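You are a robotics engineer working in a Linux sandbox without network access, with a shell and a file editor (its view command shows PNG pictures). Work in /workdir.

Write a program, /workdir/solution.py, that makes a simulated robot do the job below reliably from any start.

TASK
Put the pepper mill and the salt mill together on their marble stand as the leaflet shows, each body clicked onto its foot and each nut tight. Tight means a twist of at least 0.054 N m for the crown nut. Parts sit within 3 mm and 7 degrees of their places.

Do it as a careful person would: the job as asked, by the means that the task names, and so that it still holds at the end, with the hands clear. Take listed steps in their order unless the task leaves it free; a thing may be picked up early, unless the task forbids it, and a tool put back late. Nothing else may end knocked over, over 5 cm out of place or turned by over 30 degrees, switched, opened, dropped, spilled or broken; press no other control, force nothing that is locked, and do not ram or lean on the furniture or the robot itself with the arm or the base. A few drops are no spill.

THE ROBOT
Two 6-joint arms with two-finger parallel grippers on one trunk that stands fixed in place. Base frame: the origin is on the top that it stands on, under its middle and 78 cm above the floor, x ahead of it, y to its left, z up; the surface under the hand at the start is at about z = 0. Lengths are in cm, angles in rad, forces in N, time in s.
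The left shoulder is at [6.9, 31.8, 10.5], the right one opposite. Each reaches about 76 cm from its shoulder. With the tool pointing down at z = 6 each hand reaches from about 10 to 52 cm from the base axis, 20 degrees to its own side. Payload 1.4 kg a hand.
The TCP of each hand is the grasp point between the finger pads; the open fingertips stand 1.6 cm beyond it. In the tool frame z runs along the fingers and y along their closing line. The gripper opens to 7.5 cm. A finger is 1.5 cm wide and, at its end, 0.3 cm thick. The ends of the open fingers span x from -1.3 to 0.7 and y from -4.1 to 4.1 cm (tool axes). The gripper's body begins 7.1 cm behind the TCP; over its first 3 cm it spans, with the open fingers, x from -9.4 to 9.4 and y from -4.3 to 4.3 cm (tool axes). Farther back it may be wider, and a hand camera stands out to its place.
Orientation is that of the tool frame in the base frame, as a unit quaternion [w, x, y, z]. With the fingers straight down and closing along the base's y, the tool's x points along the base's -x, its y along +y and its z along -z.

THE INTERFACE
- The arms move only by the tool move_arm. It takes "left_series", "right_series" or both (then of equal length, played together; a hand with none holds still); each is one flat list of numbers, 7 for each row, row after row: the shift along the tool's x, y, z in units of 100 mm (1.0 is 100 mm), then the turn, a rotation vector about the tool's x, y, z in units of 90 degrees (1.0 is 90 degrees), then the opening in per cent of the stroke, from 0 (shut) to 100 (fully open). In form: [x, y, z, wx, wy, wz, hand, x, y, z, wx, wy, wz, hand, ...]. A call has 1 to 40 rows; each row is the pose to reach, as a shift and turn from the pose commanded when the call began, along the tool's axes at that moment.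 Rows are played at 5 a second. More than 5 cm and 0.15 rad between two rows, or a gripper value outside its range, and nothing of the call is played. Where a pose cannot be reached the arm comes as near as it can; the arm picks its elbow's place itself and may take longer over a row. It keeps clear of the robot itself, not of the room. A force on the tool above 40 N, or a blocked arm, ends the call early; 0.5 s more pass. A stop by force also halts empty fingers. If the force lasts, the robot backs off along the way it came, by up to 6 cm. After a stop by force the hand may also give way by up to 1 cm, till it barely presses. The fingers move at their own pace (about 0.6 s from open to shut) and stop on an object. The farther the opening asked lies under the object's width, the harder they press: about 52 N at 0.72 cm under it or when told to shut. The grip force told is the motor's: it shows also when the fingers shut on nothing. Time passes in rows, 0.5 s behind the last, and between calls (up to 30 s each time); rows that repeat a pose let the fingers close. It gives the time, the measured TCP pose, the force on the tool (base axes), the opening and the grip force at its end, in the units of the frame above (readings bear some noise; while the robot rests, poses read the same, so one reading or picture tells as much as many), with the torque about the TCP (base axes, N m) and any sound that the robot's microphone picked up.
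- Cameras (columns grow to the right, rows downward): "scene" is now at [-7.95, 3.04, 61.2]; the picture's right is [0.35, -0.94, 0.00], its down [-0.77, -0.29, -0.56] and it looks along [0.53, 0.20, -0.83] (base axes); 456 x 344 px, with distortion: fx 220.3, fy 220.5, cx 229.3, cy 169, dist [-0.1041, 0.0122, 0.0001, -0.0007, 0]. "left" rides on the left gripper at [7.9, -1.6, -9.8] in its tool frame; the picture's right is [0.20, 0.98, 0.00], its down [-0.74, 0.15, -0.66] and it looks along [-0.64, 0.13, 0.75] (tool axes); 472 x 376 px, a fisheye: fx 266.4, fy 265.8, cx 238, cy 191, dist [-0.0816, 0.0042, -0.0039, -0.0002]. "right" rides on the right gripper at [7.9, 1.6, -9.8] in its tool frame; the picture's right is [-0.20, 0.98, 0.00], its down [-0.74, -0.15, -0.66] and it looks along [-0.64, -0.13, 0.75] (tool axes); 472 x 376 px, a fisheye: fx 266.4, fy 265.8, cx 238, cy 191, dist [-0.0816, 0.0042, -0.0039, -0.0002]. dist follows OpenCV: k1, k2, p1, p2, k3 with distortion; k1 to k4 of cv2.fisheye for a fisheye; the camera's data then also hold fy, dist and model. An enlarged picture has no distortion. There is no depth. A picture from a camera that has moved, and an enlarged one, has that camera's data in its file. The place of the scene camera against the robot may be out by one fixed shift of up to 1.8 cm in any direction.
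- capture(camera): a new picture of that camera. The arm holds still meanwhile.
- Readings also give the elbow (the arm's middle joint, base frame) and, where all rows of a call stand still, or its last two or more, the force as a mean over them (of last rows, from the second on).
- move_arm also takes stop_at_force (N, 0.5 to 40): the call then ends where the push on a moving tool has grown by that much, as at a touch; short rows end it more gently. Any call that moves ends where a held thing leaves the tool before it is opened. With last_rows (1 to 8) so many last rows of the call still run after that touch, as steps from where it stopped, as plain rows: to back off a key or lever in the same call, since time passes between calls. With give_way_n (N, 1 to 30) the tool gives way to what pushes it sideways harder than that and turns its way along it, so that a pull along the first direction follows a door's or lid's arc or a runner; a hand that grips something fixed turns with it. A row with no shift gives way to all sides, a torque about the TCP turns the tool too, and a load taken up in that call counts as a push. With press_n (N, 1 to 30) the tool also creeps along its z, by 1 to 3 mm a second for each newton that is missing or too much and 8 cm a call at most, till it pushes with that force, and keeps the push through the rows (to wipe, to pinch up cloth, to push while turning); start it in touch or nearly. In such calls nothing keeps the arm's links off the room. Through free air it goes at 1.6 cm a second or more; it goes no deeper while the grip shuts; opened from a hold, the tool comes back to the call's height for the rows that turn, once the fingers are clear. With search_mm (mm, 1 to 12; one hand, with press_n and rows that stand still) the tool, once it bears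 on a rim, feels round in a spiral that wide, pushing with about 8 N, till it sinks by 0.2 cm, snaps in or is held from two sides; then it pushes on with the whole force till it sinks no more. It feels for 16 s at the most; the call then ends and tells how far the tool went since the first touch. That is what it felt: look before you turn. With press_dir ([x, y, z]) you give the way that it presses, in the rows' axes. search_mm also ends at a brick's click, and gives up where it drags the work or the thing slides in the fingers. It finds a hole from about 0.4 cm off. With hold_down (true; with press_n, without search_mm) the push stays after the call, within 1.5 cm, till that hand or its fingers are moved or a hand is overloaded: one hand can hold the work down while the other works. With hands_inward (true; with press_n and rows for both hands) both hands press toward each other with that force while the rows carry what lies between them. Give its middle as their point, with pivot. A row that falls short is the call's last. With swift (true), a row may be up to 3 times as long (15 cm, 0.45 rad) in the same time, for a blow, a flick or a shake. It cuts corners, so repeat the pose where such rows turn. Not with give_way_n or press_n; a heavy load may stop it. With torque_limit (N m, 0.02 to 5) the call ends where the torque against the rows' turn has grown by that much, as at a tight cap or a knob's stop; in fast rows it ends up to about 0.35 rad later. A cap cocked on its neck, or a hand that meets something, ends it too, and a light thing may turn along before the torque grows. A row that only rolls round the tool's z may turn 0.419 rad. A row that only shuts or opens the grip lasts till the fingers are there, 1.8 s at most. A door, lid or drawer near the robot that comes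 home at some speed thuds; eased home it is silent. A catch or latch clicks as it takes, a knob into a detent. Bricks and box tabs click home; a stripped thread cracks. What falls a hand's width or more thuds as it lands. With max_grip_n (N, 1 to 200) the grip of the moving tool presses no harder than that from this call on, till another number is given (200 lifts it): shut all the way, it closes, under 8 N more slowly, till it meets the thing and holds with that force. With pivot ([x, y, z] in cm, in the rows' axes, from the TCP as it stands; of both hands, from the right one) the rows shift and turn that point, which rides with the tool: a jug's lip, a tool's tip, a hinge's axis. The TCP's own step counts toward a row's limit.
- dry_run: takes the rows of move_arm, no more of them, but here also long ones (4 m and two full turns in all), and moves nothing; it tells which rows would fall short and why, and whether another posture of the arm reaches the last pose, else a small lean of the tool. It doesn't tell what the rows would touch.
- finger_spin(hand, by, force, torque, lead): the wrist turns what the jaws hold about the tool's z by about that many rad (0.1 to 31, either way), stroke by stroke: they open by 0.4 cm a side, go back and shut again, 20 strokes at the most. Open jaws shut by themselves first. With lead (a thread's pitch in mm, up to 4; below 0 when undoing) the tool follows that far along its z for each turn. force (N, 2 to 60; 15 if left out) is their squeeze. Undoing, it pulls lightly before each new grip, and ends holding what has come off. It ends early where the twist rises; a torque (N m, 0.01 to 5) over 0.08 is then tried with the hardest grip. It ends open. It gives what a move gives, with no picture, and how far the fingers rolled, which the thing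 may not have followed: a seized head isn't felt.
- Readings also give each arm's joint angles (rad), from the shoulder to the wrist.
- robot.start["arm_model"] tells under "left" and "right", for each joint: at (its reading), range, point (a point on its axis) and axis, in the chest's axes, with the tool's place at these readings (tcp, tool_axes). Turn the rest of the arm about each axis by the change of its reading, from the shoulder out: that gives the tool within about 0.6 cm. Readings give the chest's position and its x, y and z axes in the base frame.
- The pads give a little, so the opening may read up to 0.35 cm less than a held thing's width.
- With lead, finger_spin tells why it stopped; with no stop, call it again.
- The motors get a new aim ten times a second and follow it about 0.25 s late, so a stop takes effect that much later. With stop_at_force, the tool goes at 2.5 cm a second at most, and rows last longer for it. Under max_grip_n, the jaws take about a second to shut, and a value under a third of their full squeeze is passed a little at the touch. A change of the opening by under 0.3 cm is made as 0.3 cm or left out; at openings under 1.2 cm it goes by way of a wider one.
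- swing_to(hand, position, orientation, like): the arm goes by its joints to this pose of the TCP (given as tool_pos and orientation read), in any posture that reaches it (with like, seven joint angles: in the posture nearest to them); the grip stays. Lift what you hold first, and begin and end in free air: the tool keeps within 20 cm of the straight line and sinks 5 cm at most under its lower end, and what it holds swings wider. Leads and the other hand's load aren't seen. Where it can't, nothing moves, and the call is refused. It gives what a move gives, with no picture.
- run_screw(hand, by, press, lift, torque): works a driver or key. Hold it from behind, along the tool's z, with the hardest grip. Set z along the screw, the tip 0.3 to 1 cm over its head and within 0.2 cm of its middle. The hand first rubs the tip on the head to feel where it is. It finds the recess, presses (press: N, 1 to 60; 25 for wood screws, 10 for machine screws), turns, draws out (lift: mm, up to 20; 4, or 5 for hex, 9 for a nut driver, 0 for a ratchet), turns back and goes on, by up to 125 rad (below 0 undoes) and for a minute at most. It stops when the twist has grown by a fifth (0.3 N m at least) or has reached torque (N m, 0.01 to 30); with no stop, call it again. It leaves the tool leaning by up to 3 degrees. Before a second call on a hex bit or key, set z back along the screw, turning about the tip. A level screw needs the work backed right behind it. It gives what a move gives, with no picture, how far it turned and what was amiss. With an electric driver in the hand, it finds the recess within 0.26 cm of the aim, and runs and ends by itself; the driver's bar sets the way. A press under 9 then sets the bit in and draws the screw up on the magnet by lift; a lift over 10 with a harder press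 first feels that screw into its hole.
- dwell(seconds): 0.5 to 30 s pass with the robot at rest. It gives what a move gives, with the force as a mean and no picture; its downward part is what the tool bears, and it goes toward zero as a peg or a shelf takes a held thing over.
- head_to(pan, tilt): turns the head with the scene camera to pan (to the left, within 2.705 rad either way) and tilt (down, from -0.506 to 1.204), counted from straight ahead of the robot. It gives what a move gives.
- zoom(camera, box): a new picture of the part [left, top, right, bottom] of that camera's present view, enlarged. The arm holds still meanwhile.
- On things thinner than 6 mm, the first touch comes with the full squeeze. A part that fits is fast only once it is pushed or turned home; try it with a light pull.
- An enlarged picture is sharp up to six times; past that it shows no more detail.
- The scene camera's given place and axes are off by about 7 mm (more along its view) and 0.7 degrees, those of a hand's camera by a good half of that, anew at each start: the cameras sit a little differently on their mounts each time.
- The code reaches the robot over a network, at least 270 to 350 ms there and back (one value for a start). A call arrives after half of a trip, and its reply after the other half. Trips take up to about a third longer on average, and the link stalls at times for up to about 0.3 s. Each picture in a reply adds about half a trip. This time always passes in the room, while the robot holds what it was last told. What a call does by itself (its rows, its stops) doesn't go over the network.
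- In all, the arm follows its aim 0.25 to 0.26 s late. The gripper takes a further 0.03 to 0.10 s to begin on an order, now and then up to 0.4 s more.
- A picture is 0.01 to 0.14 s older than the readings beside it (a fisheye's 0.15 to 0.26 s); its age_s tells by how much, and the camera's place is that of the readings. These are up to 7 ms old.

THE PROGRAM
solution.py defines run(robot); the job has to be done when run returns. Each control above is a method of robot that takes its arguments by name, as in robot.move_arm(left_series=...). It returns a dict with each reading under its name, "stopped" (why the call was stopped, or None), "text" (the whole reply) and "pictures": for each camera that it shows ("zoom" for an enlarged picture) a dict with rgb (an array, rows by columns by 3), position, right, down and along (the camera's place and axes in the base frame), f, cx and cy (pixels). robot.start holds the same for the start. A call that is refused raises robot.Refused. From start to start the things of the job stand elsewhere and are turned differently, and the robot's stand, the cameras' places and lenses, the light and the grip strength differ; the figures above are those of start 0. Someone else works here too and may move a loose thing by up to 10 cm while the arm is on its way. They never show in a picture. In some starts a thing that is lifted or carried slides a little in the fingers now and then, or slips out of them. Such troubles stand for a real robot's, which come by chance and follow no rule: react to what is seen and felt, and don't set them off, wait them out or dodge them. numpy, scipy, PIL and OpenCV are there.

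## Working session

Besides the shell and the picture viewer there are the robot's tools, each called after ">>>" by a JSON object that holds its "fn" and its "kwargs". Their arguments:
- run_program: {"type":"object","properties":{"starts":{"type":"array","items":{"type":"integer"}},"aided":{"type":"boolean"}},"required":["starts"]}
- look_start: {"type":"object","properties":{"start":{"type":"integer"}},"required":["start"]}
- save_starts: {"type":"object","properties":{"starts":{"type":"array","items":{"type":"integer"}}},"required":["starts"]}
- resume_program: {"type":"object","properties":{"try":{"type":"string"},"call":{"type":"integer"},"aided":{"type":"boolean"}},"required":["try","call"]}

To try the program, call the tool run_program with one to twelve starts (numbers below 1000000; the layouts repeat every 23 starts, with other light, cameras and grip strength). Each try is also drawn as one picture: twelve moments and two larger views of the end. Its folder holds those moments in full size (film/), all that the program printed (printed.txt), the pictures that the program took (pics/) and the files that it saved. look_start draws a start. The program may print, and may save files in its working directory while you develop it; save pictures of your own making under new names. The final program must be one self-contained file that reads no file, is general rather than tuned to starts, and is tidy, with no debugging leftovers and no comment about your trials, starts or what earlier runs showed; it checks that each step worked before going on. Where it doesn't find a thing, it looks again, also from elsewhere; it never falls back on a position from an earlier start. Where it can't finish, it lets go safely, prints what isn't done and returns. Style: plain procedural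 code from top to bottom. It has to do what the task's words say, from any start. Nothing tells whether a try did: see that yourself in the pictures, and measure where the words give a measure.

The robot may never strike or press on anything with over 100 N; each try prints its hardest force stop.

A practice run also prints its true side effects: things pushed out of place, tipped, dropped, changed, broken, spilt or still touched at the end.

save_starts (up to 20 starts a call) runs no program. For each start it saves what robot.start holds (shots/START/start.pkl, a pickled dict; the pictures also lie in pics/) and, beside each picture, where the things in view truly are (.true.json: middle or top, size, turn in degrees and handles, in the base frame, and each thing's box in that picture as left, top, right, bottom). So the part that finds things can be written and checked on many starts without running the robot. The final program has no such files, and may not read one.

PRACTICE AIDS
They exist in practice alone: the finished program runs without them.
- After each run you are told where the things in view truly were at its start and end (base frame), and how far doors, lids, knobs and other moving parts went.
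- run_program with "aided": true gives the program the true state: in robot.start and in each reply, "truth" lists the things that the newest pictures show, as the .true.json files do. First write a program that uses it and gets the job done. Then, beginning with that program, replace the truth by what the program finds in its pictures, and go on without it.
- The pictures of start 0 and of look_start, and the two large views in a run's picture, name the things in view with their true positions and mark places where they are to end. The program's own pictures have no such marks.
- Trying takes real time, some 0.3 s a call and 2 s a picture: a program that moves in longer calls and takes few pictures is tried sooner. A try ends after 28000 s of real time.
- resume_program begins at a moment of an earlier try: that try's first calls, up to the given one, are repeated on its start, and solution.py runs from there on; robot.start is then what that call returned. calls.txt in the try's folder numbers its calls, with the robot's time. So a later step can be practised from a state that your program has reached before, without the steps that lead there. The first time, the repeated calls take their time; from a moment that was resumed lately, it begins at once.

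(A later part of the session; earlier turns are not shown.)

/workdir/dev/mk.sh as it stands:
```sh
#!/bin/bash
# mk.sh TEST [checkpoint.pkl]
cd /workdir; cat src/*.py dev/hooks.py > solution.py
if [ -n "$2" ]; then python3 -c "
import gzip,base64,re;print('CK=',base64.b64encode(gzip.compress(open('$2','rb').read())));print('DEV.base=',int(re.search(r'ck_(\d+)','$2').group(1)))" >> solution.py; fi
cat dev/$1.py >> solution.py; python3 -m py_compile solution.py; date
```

>>> {"fn": "run_program", "kwargs": {"starts": [55,56,57,58,59,61,62,65,66,67,69,71], "aided": true}}

```text
start 55: the program crashed; ended at 51 s after 25 calls; force stops 0; side effects: none; picture: runs/025_start55/film.png
truly, at the start (base frame, cm): pepper mill foot middle [35.0, 51.2, 4.6], turned -90.0 degrees; silver cone shaft middle [44.5, 43.8, 10.6], turned -90.0 degrees; silver burr ring middle [26.0, 59.7, 4.9], turned -90.0 degrees; mill spring middle [28.5, 53.7, 5.0], turned -90.0 degrees; pepper mill head middle [43.5, 59.4, 5.3], turned -90.0 degrees; salt mill foot middle [26.5, 15.7, 4.6], turned -90.0 degrees; white cone shaft middle [35.7, 15.0, 10.6], turned -90.0 degrees; white burr ring middle [26.5, 24.7, 4.9], turned -90.0 degrees; mill spring middle [28.5, 48.2, 5.0], turned -90.0 degrees; salt mill head middle [35.0, 59.4, 5.3], turned -90.0 degrees; pepper mill body middle [43.5, 51.2, 7.7], turned -90.0 degrees; crown nut middle [23.3, 53.7, 4.4], turned -90.0 degrees; salt mill body middle [43.5, 15.0, 7.7], turned -90.0 degrees; crown nut middle [23.3, 48.2, 4.4], turned -90.0 degrees; potato piece middle [40.7, -33.4, 3.4], turned -87.0 degrees; potato piece middle [45.7, -33.1, 3.7], turned -82.0 degrees
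truly, at the end (base frame, cm): pepper mill foot middle [35.0, 51.2, 4.6], turned -90.0 degrees; silver cone shaft middle [44.5, 43.8, 10.6], turned -90.0 degrees; silver burr ring middle [26.0, 59.7, 4.9], turned -90.0 degrees; mill spring middle [28.5, 53.7, 5.0], turned -90.0 degrees; pepper mill head middle [43.5, 59.4, 5.3], turned -90.0 degrees; salt mill foot middle [26.5, 15.7, 4.6], turned -90.0 degrees; white cone shaft middle [35.7, 15.0, 10.6], turned -90.0 degrees; white burr ring middle [26.5, 24.7, 4.9], turned -90.0 degrees; mill spring middle [28.5, 48.2, 5.0], turned -90.0 degrees; salt mill head middle [35.0, 59.4, 5.3], turned -90.0 degrees; pepper mill body middle [43.5, 51.2, 7.7], turned -90.0 degrees; crown nut middle [23.3, 53.7, 4.4], turned -90.0 degrees; salt mill body middle [43.5, 15.0, 7.7], turned -90.0 degrees; crown nut middle [23.3, 48.2, 4.4], turned -90.0 degrees; potato piece middle [40.7, -33.4, 3.4], turned -87.0 degrees; potato piece middle [45.7, -33.1, 3.7], turned -82.0 degrees
Traceback (most recent call last):
  File "solution.py", line 1846, in run
    else: _run(Tap(robot))
          ~~~~^^^^^^^^^^^^
  File "solution.py", line 1739, in run
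    get_ready(robot)
    ~~~~~~~~~^^^^^^^
  File "solution.py", line 1821, in g
    finally: after(b,r,*a,**k)
             ~~~~~^^^^^^^^^^^^
  File "solution.py", line 1835, in <lambda>
    wrap('get_ready',lambda z,r,robot:say('ready',getattr(S,'stand',None) and (S.stand.pos,S.stand.support),len(getattr(S,'sights',[])),S.mount.pos,S.lens['scene'].pos))
                                                                                           ^^^^^^^^^^^^^^^
AttributeError: 'types.SimpleNamespace' object has no attribute 'support'

start 56: the simulator could not run this start; take another

start 57: the program crashed; ended at 52 s after 25 calls; force stops 0; side effects: none; picture: runs/025_start57/film.png
truly, at the start (base frame, cm): pepper mill foot middle [30.0, 51.2, 4.6], turned -90.0 degrees; silver cone shaft middle [39.5, 43.8, 10.6], turned -89.0 degrees; silver burr ring middle [21.0, 59.7, 4.9], turned -90.0 degrees; mill spring middle [23.5, 53.7, 5.0], turned -90.0 degrees; pepper mill head middle [38.5, 59.4, 5.3], turned -90.0 degrees; salt mill foot middle [21.5, 15.7, 4.6], turned -90.0 degrees; white cone shaft middle [30.7, 15.0, 10.6], turned -90.0 degrees; white burr ring middle [21.5, 24.7, 4.9], turned -90.0 degrees; mill spring middle [23.5, 48.2, 5.0], turned -90.0 degrees; salt mill head middle [30.0, 59.4, 5.3], turned -90.0 degrees; pepper mill body middle [38.5, 51.2, 7.7], turned -90.0 degrees; crown nut middle [18.3, 53.7, 4.4], turned -90.0 degrees; salt mill body middle [38.5, 15.0, 7.7], turned -90.0 degrees; crown nut middle [18.3, 48.2, 4.4], turned -90.0 degrees; small glass bowl middle [42.1, -21.6, 2.1], turned -90.0 degrees; butter wrapper middle [33.0, -21.1, 3.1], its own corners [[31.8, -19.0, 3.0], [30.9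, -22.3, 3.1], [34.1, -23.2, 3.1], [35.0, -19.9, 3.0]], 100% lying open
truly, at the end (base frame, cm): pepper mill foot middle [30.0, 51.2, 4.6], turned -90.0 degrees; silver cone shaft middle [39.5, 43.8, 10.6], turned -89.0 degrees; silver burr ring middle [21.0, 59.7, 4.9], turned -90.0 degrees; mill spring middle [23.5, 53.7, 5.0], turned -90.0 degrees; pepper mill head middle [38.5, 59.4, 5.3], turned -90.0 degrees; salt mill foot middle [21.5, 15.7, 4.6], turned -90.0 degrees; white cone shaft middle [30.7, 15.0, 10.6], turned -90.0 degrees; white burr ring middle [21.5, 24.7, 4.9], turned -90.0 degrees; mill spring middle [23.5, 48.2, 5.0], turned -90.0 degrees; salt mill head middle [30.0, 59.4, 5.3], turned -90.0 degrees; pepper mill body middle [38.5, 51.2, 7.7], turned -90.0 degrees; crown nut middle [18.3, 53.7, 4.4], turned -90.0 degrees; salt mill body middle [38.5, 15.0, 7.7], turned -90.0 degrees; crown nut middle [18.3, 48.2, 4.4], turned -90.0 degrees; small glass bowl middle [42.1, -21.6, 2.1], turned -90.0 degrees; butter wrapper middle [33.0, -21.1, 3.1], its own corners [[31.8, -19.0, 3.0], [30.9, -22.3, 3.1], [34.1, -23.2, 3.1], [35.0, -19.9, 3.0]], 100% lying open
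Traceback (most recent call last):
  File "solution.py", line 1846, in run
    else: _run(Tap(robot))
          ~~~~^^^^^^^^^^^^
  File "solution.py", line 1739, in run
    get_ready(robot)
    ~~~~~~~~~^^^^^^^
  File "solution.py", line 1821, in g
    finally: after(b,r,*a,**k)
             ~~~~~^^^^^^^^^^^^
  File "solution.py", line 1835, in <lambda>
    wrap('get_ready',lambda z,r,robot:say('ready',getattr(S,'stand',None) and (S.stand.pos,S.stand.support),len(getattr(S,'sights',[])),S.mount.pos,S.lens['scene'].pos))
                                                                                           ^^^^^^^^^^^^^^^
AttributeError: 'types.SimpleNamespace' object has no attribute 'support'

start 58: the program crashed; ended at 52 s after 25 calls; force stops 0; side effects: none; picture: runs/025_start58/film.png
truly, at the start (base frame, cm): pepper mill foot middle [30.0, 51.2, 4.6], turned -90.0 degrees; silver cone shaft middle [39.5, 43.8, 10.6], turned -88.0 degrees; silver burr ring middle [21.0, 59.7, 4.9], turned -90.0 degrees; mill spring middle [23.5, 53.7, 5.0], turned -90.0 degrees; pepper mill head middle [38.5, 59.4, 5.3], turned -90.0 degrees; salt mill foot middle [21.5, 15.7, 4.6], turned -90.0 degrees; white cone shaft middle [30.7, 15.0, 10.6], turned -90.0 degrees; white burr ring middle [21.5, 24.7, 4.9], turned -90.0 degrees; mill spring middle [23.5, 48.2, 5.0], turned -90.0 degrees; salt mill head middle [30.0, 59.4, 5.3], turned -90.0 degrees; pepper mill body middle [38.5, 51.2, 7.7], turned -90.0 degrees; crown nut middle [18.3, 53.7, 4.4], turned -90.0 degrees; salt mill body middle [38.5, 15.0, 7.7], turned -90.0 degrees; crown nut middle [18.3, 48.2, 4.4], turned -90.0 degrees; butter wrapper middle [33.0, -21.1, 3.1],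 its own corners [[31.8, -19.0, 3.0], [30.9, -22.3, 3.1], [34.1, -23.2, 3.1], [35.0, -19.9, 3.0]], 100% lying open; small glass bowl middle [42.1, -21.6, 2.1], turned -90.0 degrees
truly, at the end (base frame, cm): pepper mill foot middle [30.0, 51.2, 4.6], turned -90.0 degrees; silver cone shaft middle [39.5, 43.8, 10.6], turned -88.0 degrees; silver burr ring middle [21.0, 59.7, 4.9], turned -90.0 degrees; mill spring middle [23.5, 53.7, 5.0], turned -90.0 degrees; pepper mill head middle [38.5, 59.4, 5.3], turned -90.0 degrees; salt mill foot middle [21.5, 15.7, 4.6], turned -90.0 degrees; white cone shaft middle [30.7, 15.0, 10.6], turned -90.0 degrees; white burr ring middle [21.5, 24.7, 4.9], turned -90.0 degrees; mill spring middle [23.5, 48.2, 5.0], turned -90.0 degrees; salt mill head middle [30.0, 59.4, 5.3], turned -90.0 degrees; pepper mill body middle [38.5, 51.2, 7.7], turned -90.0 degrees; crown nut middle [18.3, 53.7, 4.4], turned -90.0 degrees; salt mill body middle [38.5, 15.0, 7.7], turned -90.0 degrees; crown nut middle [18.3, 48.2, 4.4], turned -90.0 degrees; butter wrapper middle [33.0, -21.1, 3.1], its own corners [[31.8, -19.0, 3.0], [30.9, -22.3, 3.1], [34.1, -23.2, 3.1], [35.0, -19.9, 3.0]], 100% lying open; small glass bowl middle [42.1, -21.6, 2.1], turned -90.0 degrees
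Traceback (most recent call last):
  File "solution.py", line 1846, in run
    else: _run(Tap(robot))
          ~~~~^^^^^^^^^^^^
  File "solution.py", line 1739, in run
    get_ready(robot)
    ~~~~~~~~~^^^^^^^
  File "solution.py", line 1821, in g
    finally: after(b,r,*a,**k)
             ~~~~~^^^^^^^^^^^^
  File "solution.py", line 1835, in <lambda>
    wrap('get_ready',lambda z,r,robot:say('ready',getattr(S,'stand',None) and (S.stand.pos,S.stand.support),len(getattr(S,'sights',[])),S.mount.pos,S.lens['scene'].pos))
                                                                                           ^^^^^^^^^^^^^^^
AttributeError: 'types.SimpleNamespace' object has no attribute 'support'

start 59: the program crashed; ended at 53 s after 25 calls; force stops 0; side effects: none; picture: runs/025_start59/film.png
truly, at the start (base frame, cm): pepper mill foot middle [35.0, 46.2, 4.6], turned -90.0 degrees; silver cone shaft middle [44.5, 40.3, 10.7], turned -90.0 degrees; silver burr ring middle [26.0, 54.7, 4.9], turned -90.0 degrees; mill spring middle [28.5, 48.7, 5.0], turned -90.0 degrees; pepper mill head middle [43.5, 54.4, 5.3], turned -90.0 degrees; salt mill foot middle [26.5, 10.7, 4.6], turned -90.0 degrees; white cone shaft middle [35.7, 10.0, 10.6], turned -90.0 degrees; white burr ring middle [26.5, 19.7, 4.9], turned -90.0 degrees; mill spring middle [28.5, 43.2, 5.0], turned -90.0 degrees; salt mill head middle [35.0, 54.4, 5.3], turned -90.0 degrees; pepper mill body middle [43.5, 46.2, 7.7], turned -90.0 degrees; crown nut middle [23.3, 48.7, 4.4], turned -90.0 degrees; salt mill body middle [43.5, 10.0, 7.7], turned -90.0 degrees; crown nut middle [23.3, 43.2, 4.4], turned -90.0 degrees; butter wrapper middle [38.0, -26.1, 3.1],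 its own corners [[36.8, -24.0, 3.0], [35.9, -27.3, 3.1], [39.1, -28.2, 3.1], [40.0, -24.9, 3.0]], 100% lying open; small glass bowl middle [38.1, -25.9, 2.1], turned -90.0 degrees
truly, at the end (base frame, cm): pepper mill foot middle [35.0, 46.2, 4.6], turned -90.0 degrees; silver cone shaft middle [44.5, 40.3, 10.7], turned -90.0 degrees; silver burr ring middle [26.0, 54.7, 4.9], turned -90.0 degrees; mill spring middle [28.5, 48.7, 5.0], turned -90.0 degrees; pepper mill head middle [43.5, 54.4, 5.3], turned -90.0 degrees; salt mill foot middle [26.5, 10.7, 4.6], turned -90.0 degrees; white cone shaft middle [35.7, 10.0, 10.6], turned -90.0 degrees; white burr ring middle [26.5, 19.7, 4.9], turned -90.0 degrees; mill spring middle [28.5, 43.2, 5.0], turned -90.0 degrees; salt mill head middle [35.0, 54.4, 5.3], turned -90.0 degrees; pepper mill body middle [43.5, 46.2, 7.7], turned -90.0 degrees; crown nut middle [23.3, 48.7, 4.4], turned -90.0 degrees; salt mill body middle [43.5, 10.0, 7.7], turned -90.0 degrees; crown nut middle [23.3, 43.2, 4.4], turned -90.0 degrees; butter wrapper middle [38.0, -26.1, 3.1], its own corners [[36.8, -24.0, 3.0], [35.9, -27.3, 3.1], [39.1, -28.2, 3.1], [40.0, -24.9, 3.0]], 100% lying open; small glass bowl middle [38.1, -25.9, 2.1], turned -90.0 degrees
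Traceback (most recent call last):
  File "solution.py", line 1846, in run
    else: _run(Tap(robot))
          ~~~~^^^^^^^^^^^^
  File "solution.py", line 1739, in run
    get_ready(robot)
    ~~~~~~~~~^^^^^^^
  File "solution.py", line 1821, in g
    finally: after(b,r,*a,**k)
             ~~~~~^^^^^^^^^^^^
  File "solution.py", line 1835, in <lambda>
    wrap('get_ready',lambda z,r,robot:say('ready',getattr(S,'stand',None) and (S.stand.pos,S.stand.support),len(getattr(S,'sights',[])),S.mount.pos,S.lens['scene'].pos))
                                                                                           ^^^^^^^^^^^^^^^
AttributeError: 'types.SimpleNamespace' object has no attribute 'support'

start 61: the program crashed; ended at 52 s after 25 calls; force stops 0; side effects: none; picture: runs/025_start61/film.png
truly, at the start (base frame, cm): pepper mill foot middle [30.0, 46.2, 4.6], turned -90.0 degrees; silver cone shaft middle [39.5, 40.6, 10.7], turned -87.0 degrees; silver burr ring middle [21.0, 54.7, 4.9], turned -90.0 degrees; mill spring middle [23.5, 48.7, 5.0], turned -90.0 degrees; pepper mill head middle [38.5, 54.4, 5.3], turned -90.0 degrees; salt mill foot middle [21.5, 10.7, 4.6], turned -90.0 degrees; white cone shaft middle [30.7, 10.0, 10.6], turned -90.0 degrees; white burr ring middle [21.5, 19.7, 4.9], turned -90.0 degrees; mill spring middle [23.5, 43.2, 5.0], turned -90.0 degrees; salt mill head middle [30.0, 54.4, 5.3], turned -90.0 degrees; pepper mill body middle [38.5, 46.2, 7.7], turned -90.0 degrees; crown nut middle [18.3, 48.7, 4.4], turned -90.0 degrees; salt mill body middle [38.5, 10.0, 7.7], turned -90.0 degrees; crown nut middle [18.3, 43.2, 4.4], turned -90.0 degrees; pepper mill head middle [50.8, -29.0, 16.0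], turned to -0.0 degrees (shut 0.0, open 360.0); small glass bowl middle [42.1, -26.6, 2.1], turned -90.0 degrees
truly, at the end (base frame, cm): pepper mill foot middle [30.0, 46.2, 4.6], turned -90.0 degrees; silver cone shaft middle [39.5, 40.6, 10.7], turned -87.0 degrees; silver burr ring middle [21.0, 54.7, 4.9], turned -90.0 degrees; mill spring middle [23.5, 48.7, 5.0], turned -90.0 degrees; pepper mill head middle [38.5, 54.4, 5.3], turned -90.0 degrees; salt mill foot middle [21.5, 10.7, 4.6], turned -90.0 degrees; white cone shaft middle [30.7, 10.0, 10.6], turned -90.0 degrees; white burr ring middle [21.5, 19.7, 4.9], turned -90.0 degrees; mill spring middle [23.5, 43.2, 5.0], turned -90.0 degrees; salt mill head middle [30.0, 54.4, 5.3], turned -90.0 degrees; pepper mill body middle [38.5, 46.2, 7.7], turned -90.0 degrees; crown nut middle [18.3, 48.7, 4.4], turned -90.0 degrees; salt mill body middle [38.5, 10.0, 7.7], turned -90.0 degrees; crown nut middle [18.3, 43.2, 4.4], turned -90.0 degrees; pepper mill head middle [50.8, -29.0, 16.0], turned to -0.0 degrees (shut 0.0, open 360.0); small glass bowl middle [42.1, -26.6, 2.1], turned -90.0 degrees
truly, parts that move: pepper mill head turns from 0 (shut) to 360 (open) degrees: -0 at the start, -0 to -0 on the way, -0 at the end
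Traceback (most recent call last):
  File "solution.py", line 1846, in run
    else: _run(Tap(robot))
          ~~~~^^^^^^^^^^^^
  File "solution.py", line 1739, in run
    get_ready(robot)
    ~~~~~~~~~^^^^^^^
  File "solution.py", line 1821, in g
    finally: after(b,r,*a,**k)
             ~~~~~^^^^^^^^^^^^
  File "solution.py", line 1835, in <lambda>
    wrap('get_ready',lambda z,r,robot:say('ready',getattr(S,'stand',None) and (S.stand.pos,S.stand.support),len(getattr(S,'sights',[])),S.mount.pos,S.lens['scene'].pos))
                                                                                           ^^^^^^^^^^^^^^^
AttributeError: 'types.SimpleNamespace' object has no attribute 'support'

start 62: the program crashed; ended at 51 s after 25 calls; force stops 0; side effects: none; picture: runs/025_start62/film.png
truly, at the start (base frame, cm): pepper mill foot middle [35.0, 51.2, 4.6], turned -90.0 degrees; silver cone shaft middle [44.5, 43.8, 10.6], turned -88.0 degrees; silver burr ring middle [26.0, 59.7, 4.9], turned -90.0 degrees; mill spring middle [28.5, 53.7, 5.0], turned -90.0 degrees; pepper mill head middle [43.5, 59.4, 5.3], turned -90.0 degrees; salt mill foot middle [26.5, 15.7, 4.6], turned -90.0 degrees; white cone shaft middle [35.7, 15.0, 10.6], turned -90.0 degrees; white burr ring middle [26.5, 24.7, 4.9], turned -90.0 degrees; mill spring middle [28.5, 48.2, 5.0], turned -90.0 degrees; salt mill head middle [35.0, 59.4, 5.3], turned -90.0 degrees; pepper mill body middle [43.5, 51.2, 7.7], turned -90.0 degrees; crown nut middle [23.3, 53.7, 4.4], turned -90.0 degrees; salt mill body middle [43.5, 15.0, 7.7], turned -90.0 degrees; crown nut middle [23.3, 48.2, 4.4], turned -90.0 degrees; potato piece middle [40.7, -33.4, 3.4], turned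 -87.0 degrees; potato piece middle [45.7, -33.1, 3.7], turned -82.0 degrees
truly, at the end (base frame, cm): pepper mill foot middle [35.0, 51.2, 4.6], turned -90.0 degrees; silver cone shaft middle [44.5, 43.8, 10.6], turned -88.0 degrees; silver burr ring middle [26.0, 59.7, 4.9], turned -90.0 degrees; pepper mill head middle [43.5, 59.4, 5.3], turned -90.0 degrees; salt mill foot middle [26.5, 15.7, 4.6], turned -90.0 degrees; white cone shaft middle [35.7, 15.0, 10.6], turned -90.0 degrees; white burr ring middle [26.5, 24.7, 4.9], turned -90.0 degrees; mill spring middle [28.5, 48.2, 5.0], turned -90.0 degrees; salt mill head middle [35.0, 59.4, 5.3], turned -90.0 degrees; pepper mill body middle [43.5, 51.2, 7.7], turned -90.0 degrees; crown nut middle [23.3, 53.7, 4.4], turned -90.0 degrees; salt mill body middle [43.5, 15.0, 7.7], turned -90.0 degrees; crown nut middle [23.3, 48.2, 4.4], turned -90.0 degrees; potato piece middle [40.7, -33.4, 3.4], turned -87.0 degrees; potato piece middle [45.7, -33.1, 3.7], turned -82.0 degrees; potato piece middle [43.9, -31.0, 2.3], turned -92.0 degrees
Traceback (most recent call last):
  File "solution.py", line 1846, in run
    else: _run(Tap(robot))
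          ~~~~^^^^^^^^^^^^
  File "solution.py", line 1739, in run
    get_ready(robot)
    ~~~~~~~~~^^^^^^^
  File "solution.py", line 1821, in g
    finally: after(b,r,*a,**k)
             ~~~~~^^^^^^^^^^^^
  File "solution.py", line 1835, in <lambda>
    wrap('get_ready',lambda z,r,robot:say('ready',getattr(S,'stand',None) and (S.stand.pos,S.stand.support),len(getattr(S,'sights',[])),S.mount.pos,S.lens['scene'].pos))
                                                                                           ^^^^^^^^^^^^^^^
AttributeError: 'types.SimpleNamespace' object has no attribute 'support'

start 65: the program crashed; ended at 53 s after 25 calls; force stops 0; side effects: none; picture: runs/025_start65/film.png
truly, at the start (base frame, cm): pepper mill foot middle [30.0, 46.2, 4.6], turned -90.0 degrees; silver cone shaft middle [39.5, 38.8, 10.6], turned -90.0 degrees; silver burr ring middle [21.0, 54.7, 4.9], turned -90.0 degrees; mill spring middle [23.5, 48.7, 5.0], turned -90.0 degrees; pepper mill head middle [38.5, 54.4, 5.3], turned -90.0 degrees; salt mill foot middle [21.5, 10.7, 4.6], turned -90.0 degrees; white cone shaft middle [30.7, 10.0, 10.6], turned -90.0 degrees; white burr ring middle [21.5, 19.7, 4.9], turned -90.0 degrees; mill spring middle [23.5, 43.2, 5.0], turned -90.0 degrees; salt mill head middle [30.0, 54.4, 5.3], turned -90.0 degrees; pepper mill body middle [38.5, 46.4, 7.7], turned -86.0 degrees; crown nut middle [18.3, 48.7, 4.4], turned -90.0 degrees; salt mill body middle [38.5, 10.0, 7.7], turned -90.0 degrees; crown nut middle [18.3, 43.2, 4.4], turned -90.0 degrees; small glass bowl middle [42.1, -26.6, 2.1], turned -90.0 degrees; pepper mill head middle [50.8, -29.0, 16.0], turned to 0.0 degrees (shut 0.0,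 open 360.0)
truly, at the end (base frame, cm): pepper mill foot middle [30.0, 46.2, 4.6], turned -90.0 degrees; silver cone shaft middle [39.5, 38.8, 10.6], turned -90.0 degrees; silver burr ring middle [21.0, 54.7, 4.9], turned -90.0 degrees; mill spring middle [23.5, 48.7, 5.0], turned -90.0 degrees; pepper mill head middle [38.5, 54.4, 5.3], turned -90.0 degrees; salt mill foot middle [21.5, 10.7, 4.6], turned -90.0 degrees; white cone shaft middle [30.7, 10.0, 10.6], turned -90.0 degrees; white burr ring middle [21.5, 19.7, 4.9], turned -90.0 degrees; mill spring middle [23.5, 43.2, 5.0], turned -90.0 degrees; salt mill head middle [30.0, 54.4, 5.3], turned -90.0 degrees; pepper mill body middle [38.5, 46.4, 7.7], turned -86.0 degrees; crown nut middle [18.3, 48.7, 4.4], turned -90.0 degrees; salt mill body middle [38.5, 10.0, 7.7], turned -90.0 degrees; crown nut middle [18.3, 43.2, 4.4], turned -90.0 degrees; small glass bowl middle [42.1, -26.6, 2.1], turned -90.0 degrees; pepper mill head middle [50.8, -29.0, 16.0], turned to 0.0 degrees (shut 0.0, open 360.0)
truly, parts that move: pepper mill head turns from 0 (shut) to 360 (open) degrees: 0 at the start, 0 to 0 on the way, 0 at the end
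Traceback (most recent call last):
  File "solution.py", line 1846, in run
    else: _run(Tap(robot))
          ~~~~^^^^^^^^^^^^
  File "solution.py", line 1739, in run
    get_ready(robot)
    ~~~~~~~~~^^^^^^^
  File "solution.py", line 1821, in g
    finally: after(b,r,*a,**k)
             ~~~~~^^^^^^^^^^^^
  File "solution.py", line 1835, in <lambda>
    wrap('get_ready',lambda z,r,robot:say('ready',getattr(S,'stand',None) and (S.stand.pos,S.stand.support),len(getattr(S,'sights',[])),S.mount.pos,S.lens['scene'].pos))
                                                                                           ^^^^^^^^^^^^^^^
AttributeError: 'types.SimpleNamespace' object has no attribute 'support'

start 66: the simulator could not run this start; take another

start 67: the program crashed; ended at 52 s after 25 calls; force stops 0; side effects: none; picture: runs/025_start67/film.png
truly, at the start (base frame, cm): pepper mill foot middle [30.0, 41.2, 4.6], turned -90.0 degrees; silver cone shaft middle [39.5, 33.8, 10.6], turned -90.0 degrees; silver burr ring middle [21.0, 49.7, 4.9], turned -90.0 degrees; mill spring middle [23.5, 43.7, 5.0], turned -90.0 degrees; pepper mill head middle [38.5, 49.4, 5.3], turned -90.0 degrees; salt mill foot middle [21.5, 5.7, 4.6], turned -90.0 degrees; white cone shaft middle [30.7, 5.0, 10.6], turned -90.0 degrees; white burr ring middle [21.5, 14.7, 4.9], turned -90.0 degrees; mill spring middle [23.5, 38.2, 5.0], turned -90.0 degrees; salt mill head middle [30.0, 49.4, 5.3], turned -90.0 degrees; pepper mill body middle [38.5, 41.2, 7.7], turned -90.0 degrees; crown nut middle [18.3, 43.7, 4.4], turned -90.0 degrees; salt mill body middle [38.5, 5.0, 7.7], turned -90.0 degrees; crown nut middle [18.3, 38.2, 4.4], turned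 -90.0 degrees; tub lid middle [40.6, -14.4, 5.2], turned -104.0 degrees; small glass bowl middle [42.3, -22.7, 2.1], turned -90.0 degrees
truly, at the end (base frame, cm): pepper mill foot middle [30.0, 41.2, 4.6], turned -90.0 degrees; silver cone shaft middle [39.5, 33.8, 10.6], turned -90.0 degrees; silver burr ring middle [21.0, 49.7, 4.9], turned -90.0 degrees; mill spring middle [23.5, 43.7, 5.0], turned -90.0 degrees; pepper mill head middle [38.5, 49.4, 5.3], turned -90.0 degrees; salt mill foot middle [21.5, 5.7, 4.6], turned -90.0 degrees; white cone shaft middle [30.7, 5.0, 10.6], turned -90.0 degrees; white burr ring middle [21.5, 14.7, 4.9], turned -90.0 degrees; mill spring middle [23.5, 38.2, 5.0], turned -90.0 degrees; salt mill head middle [30.0, 49.4, 5.3], turned -90.0 degrees; pepper mill body middle [38.5, 41.2, 7.7], turned -90.0 degrees; crown nut middle [18.3, 43.7, 4.4], turned -90.0 degrees; salt mill body middle [38.5, 5.0, 7.7], turned -90.0 degrees; crown nut middle [18.3, 38.2, 4.4], turned -90.0 degrees; tub lid middle [40.6, -14.4, 5.2], turned -104.0 degrees; small glass bowl middle [42.3, -22.7, 2.1], turned -90.0 degrees
Traceback (most recent call last):
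  File "solution.py", line 1846, in run
    else: _run(Tap(robot))
          ~~~~^^^^^^^^^^^^
  File "solution.py", line 1739, in run
    get_ready(robot)
    ~~~~~~~~~^^^^^^^
  File "solution.py", line 1821, in g
    finally: after(b,r,*a,**k)
             ~~~~~^^^^^^^^^^^^
  File "solution.py", line 1835, in <lambda>
    wrap('get_ready',lambda z,r,robot:say('ready',getattr(S,'stand',None) and (S.stand.pos,S.stand.support),len(getattr(S,'sights',[])),S.mount.pos,S.lens['scene'].pos))
                                                                                           ^^^^^^^^^^^^^^^
AttributeError: 'types.SimpleNamespace' object has no attribute 'support'

start 69: the simulator could not run this start; take another

start 71: the program crashed; ended at 49 s after 25 calls; force stops 0; side effects: none; picture: runs/025_start71/film.png
truly, at the start (base frame, cm): pepper mill foot middle [30.0, 56.2, 4.6], turned -90.0 degrees; silver cone shaft middle [39.5, 48.8, 10.6], turned -90.0 degrees; silver burr ring middle [21.0, 64.7, 4.9], turned -90.0 degrees; pepper mill head middle [38.5, 64.4, 5.3], turned -90.0 degrees; salt mill foot middle [21.5, 20.7, 4.6], turned -90.0 degrees; white cone shaft middle [30.7, 20.0, 10.6], turned -90.0 degrees; white burr ring middle [21.5, 29.7, 4.9], turned -90.0 degrees; mill spring middle [23.5, 53.2, 5.0], turned -90.0 degrees; salt mill head middle [30.0, 64.4, 5.3], turned -90.0 degrees; pepper mill body middle [38.5, 56.2, 7.7], turned -90.0 degrees; crown nut middle [18.3, 58.7, 4.4], turned -90.0 degrees; salt mill body middle [38.5, 20.0, 7.7], turned -90.0 degrees; crown nut middle [18.3, 53.2, 4.4], turned -90.0 degrees; potato piece middle [40.7, -28.1, 3.7], turned -82.0 degrees; potato piece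 middle [41.1, -32.0, 3.9], turned -90.0 degrees; potato piece middle [38.3, -32.7, 3.3], turned -90.0 degrees
truly, at the end (base frame, cm): pepper mill foot middle [30.0, 56.2, 4.6], turned -90.0 degrees; silver cone shaft middle [39.5, 48.8, 10.6], turned -90.0 degrees; pepper mill head middle [38.5, 64.4, 5.3], turned -90.0 degrees; salt mill foot middle [21.5, 20.7, 4.6], turned -90.0 degrees; white cone shaft middle [30.7, 20.0, 10.6], turned -90.0 degrees; white burr ring middle [21.5, 29.7, 4.9], turned -90.0 degrees; mill spring middle [23.5, 53.2, 5.0], turned -90.0 degrees; salt mill head middle [30.0, 64.4, 5.3], turned -90.0 degrees; pepper mill body middle [38.5, 56.2, 7.7], turned -90.0 degrees; salt mill body middle [38.5, 20.0, 7.7], turned -90.0 degrees; potato piece middle [40.7, -28.1, 3.7], turned -82.0 degrees; potato piece middle [41.1, -32.0, 3.9], turned -90.0 degrees; potato piece middle [38.3, -32.7, 3.3], turned -90.0 degrees; wooden bowl middle [36.8, -32.9, 4.2], turned -90.0 degrees; potato piece middle [35.7, -28.4, 3.4], turned -87.0 degrees; potato piece middle [37.2, -30.7, 2.9], turned -97.0 degrees
Traceback (most recent call last):
  File "solution.py", line 1846, in run
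    else: _run(Tap(robot))
          ~~~~^^^^^^^^^^^^
  File "solution.py", line 1739, in run
    get_ready(robot)
    ~~~~~~~~~^^^^^^^
  File "solution.py", line 1821, in g
    finally: after(b,r,*a,**k)
             ~~~~~^^^^^^^^^^^^
  File "solution.py", line 1835, in <lambda>
    wrap('get_ready',lambda z,r,robot:say('ready',getattr(S,'stand',None) and (S.stand.pos,S.stand.support),len(getattr(S,'sights',[])),S.mount.pos,S.lens['scene'].pos))
                                                                                           ^^^^^^^^^^^^^^^
AttributeError: 'types.SimpleNamespace' object has no attribute 'support'
```

```bash
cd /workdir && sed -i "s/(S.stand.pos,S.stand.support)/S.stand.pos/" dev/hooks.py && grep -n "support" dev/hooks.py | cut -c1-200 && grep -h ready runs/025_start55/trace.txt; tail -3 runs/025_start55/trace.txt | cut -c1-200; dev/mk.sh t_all
```

```text
76:wrap('sight_loose',lambda p0,r,part,reach:say('sight',part.kind,'d',part.pos-p0,'z',round(part.pos[2]-board_z(),2),'s',round(part.support,2),'off',off_grip(part),true_of(part)),lambda part,reach:pa
77:wrap('watch',lambda p0,r,part,reach:say('watch',part.kind,'d',part.pos-p0,'L',round(level_of(part),2),'off',(part.pos-seat(part.mill))[:2],'lean',(part.R[:2,2]/DEG).round(1),'tip',(gate_point(part,
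    get_ready(robot)
    wrap('get_ready',lambda z,r,robot:say('ready',getattr(S,'stand',None) and (S.stand.pos,S.stand.support),len(getattr(S,'sights',[])),S.mount.pos,S.lens['scene'].pos))
AttributeError: 'types.SimpleNamespace' object has no attribute 'support'

[25 51s] real 98 cpu 8
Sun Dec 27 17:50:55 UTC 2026
```

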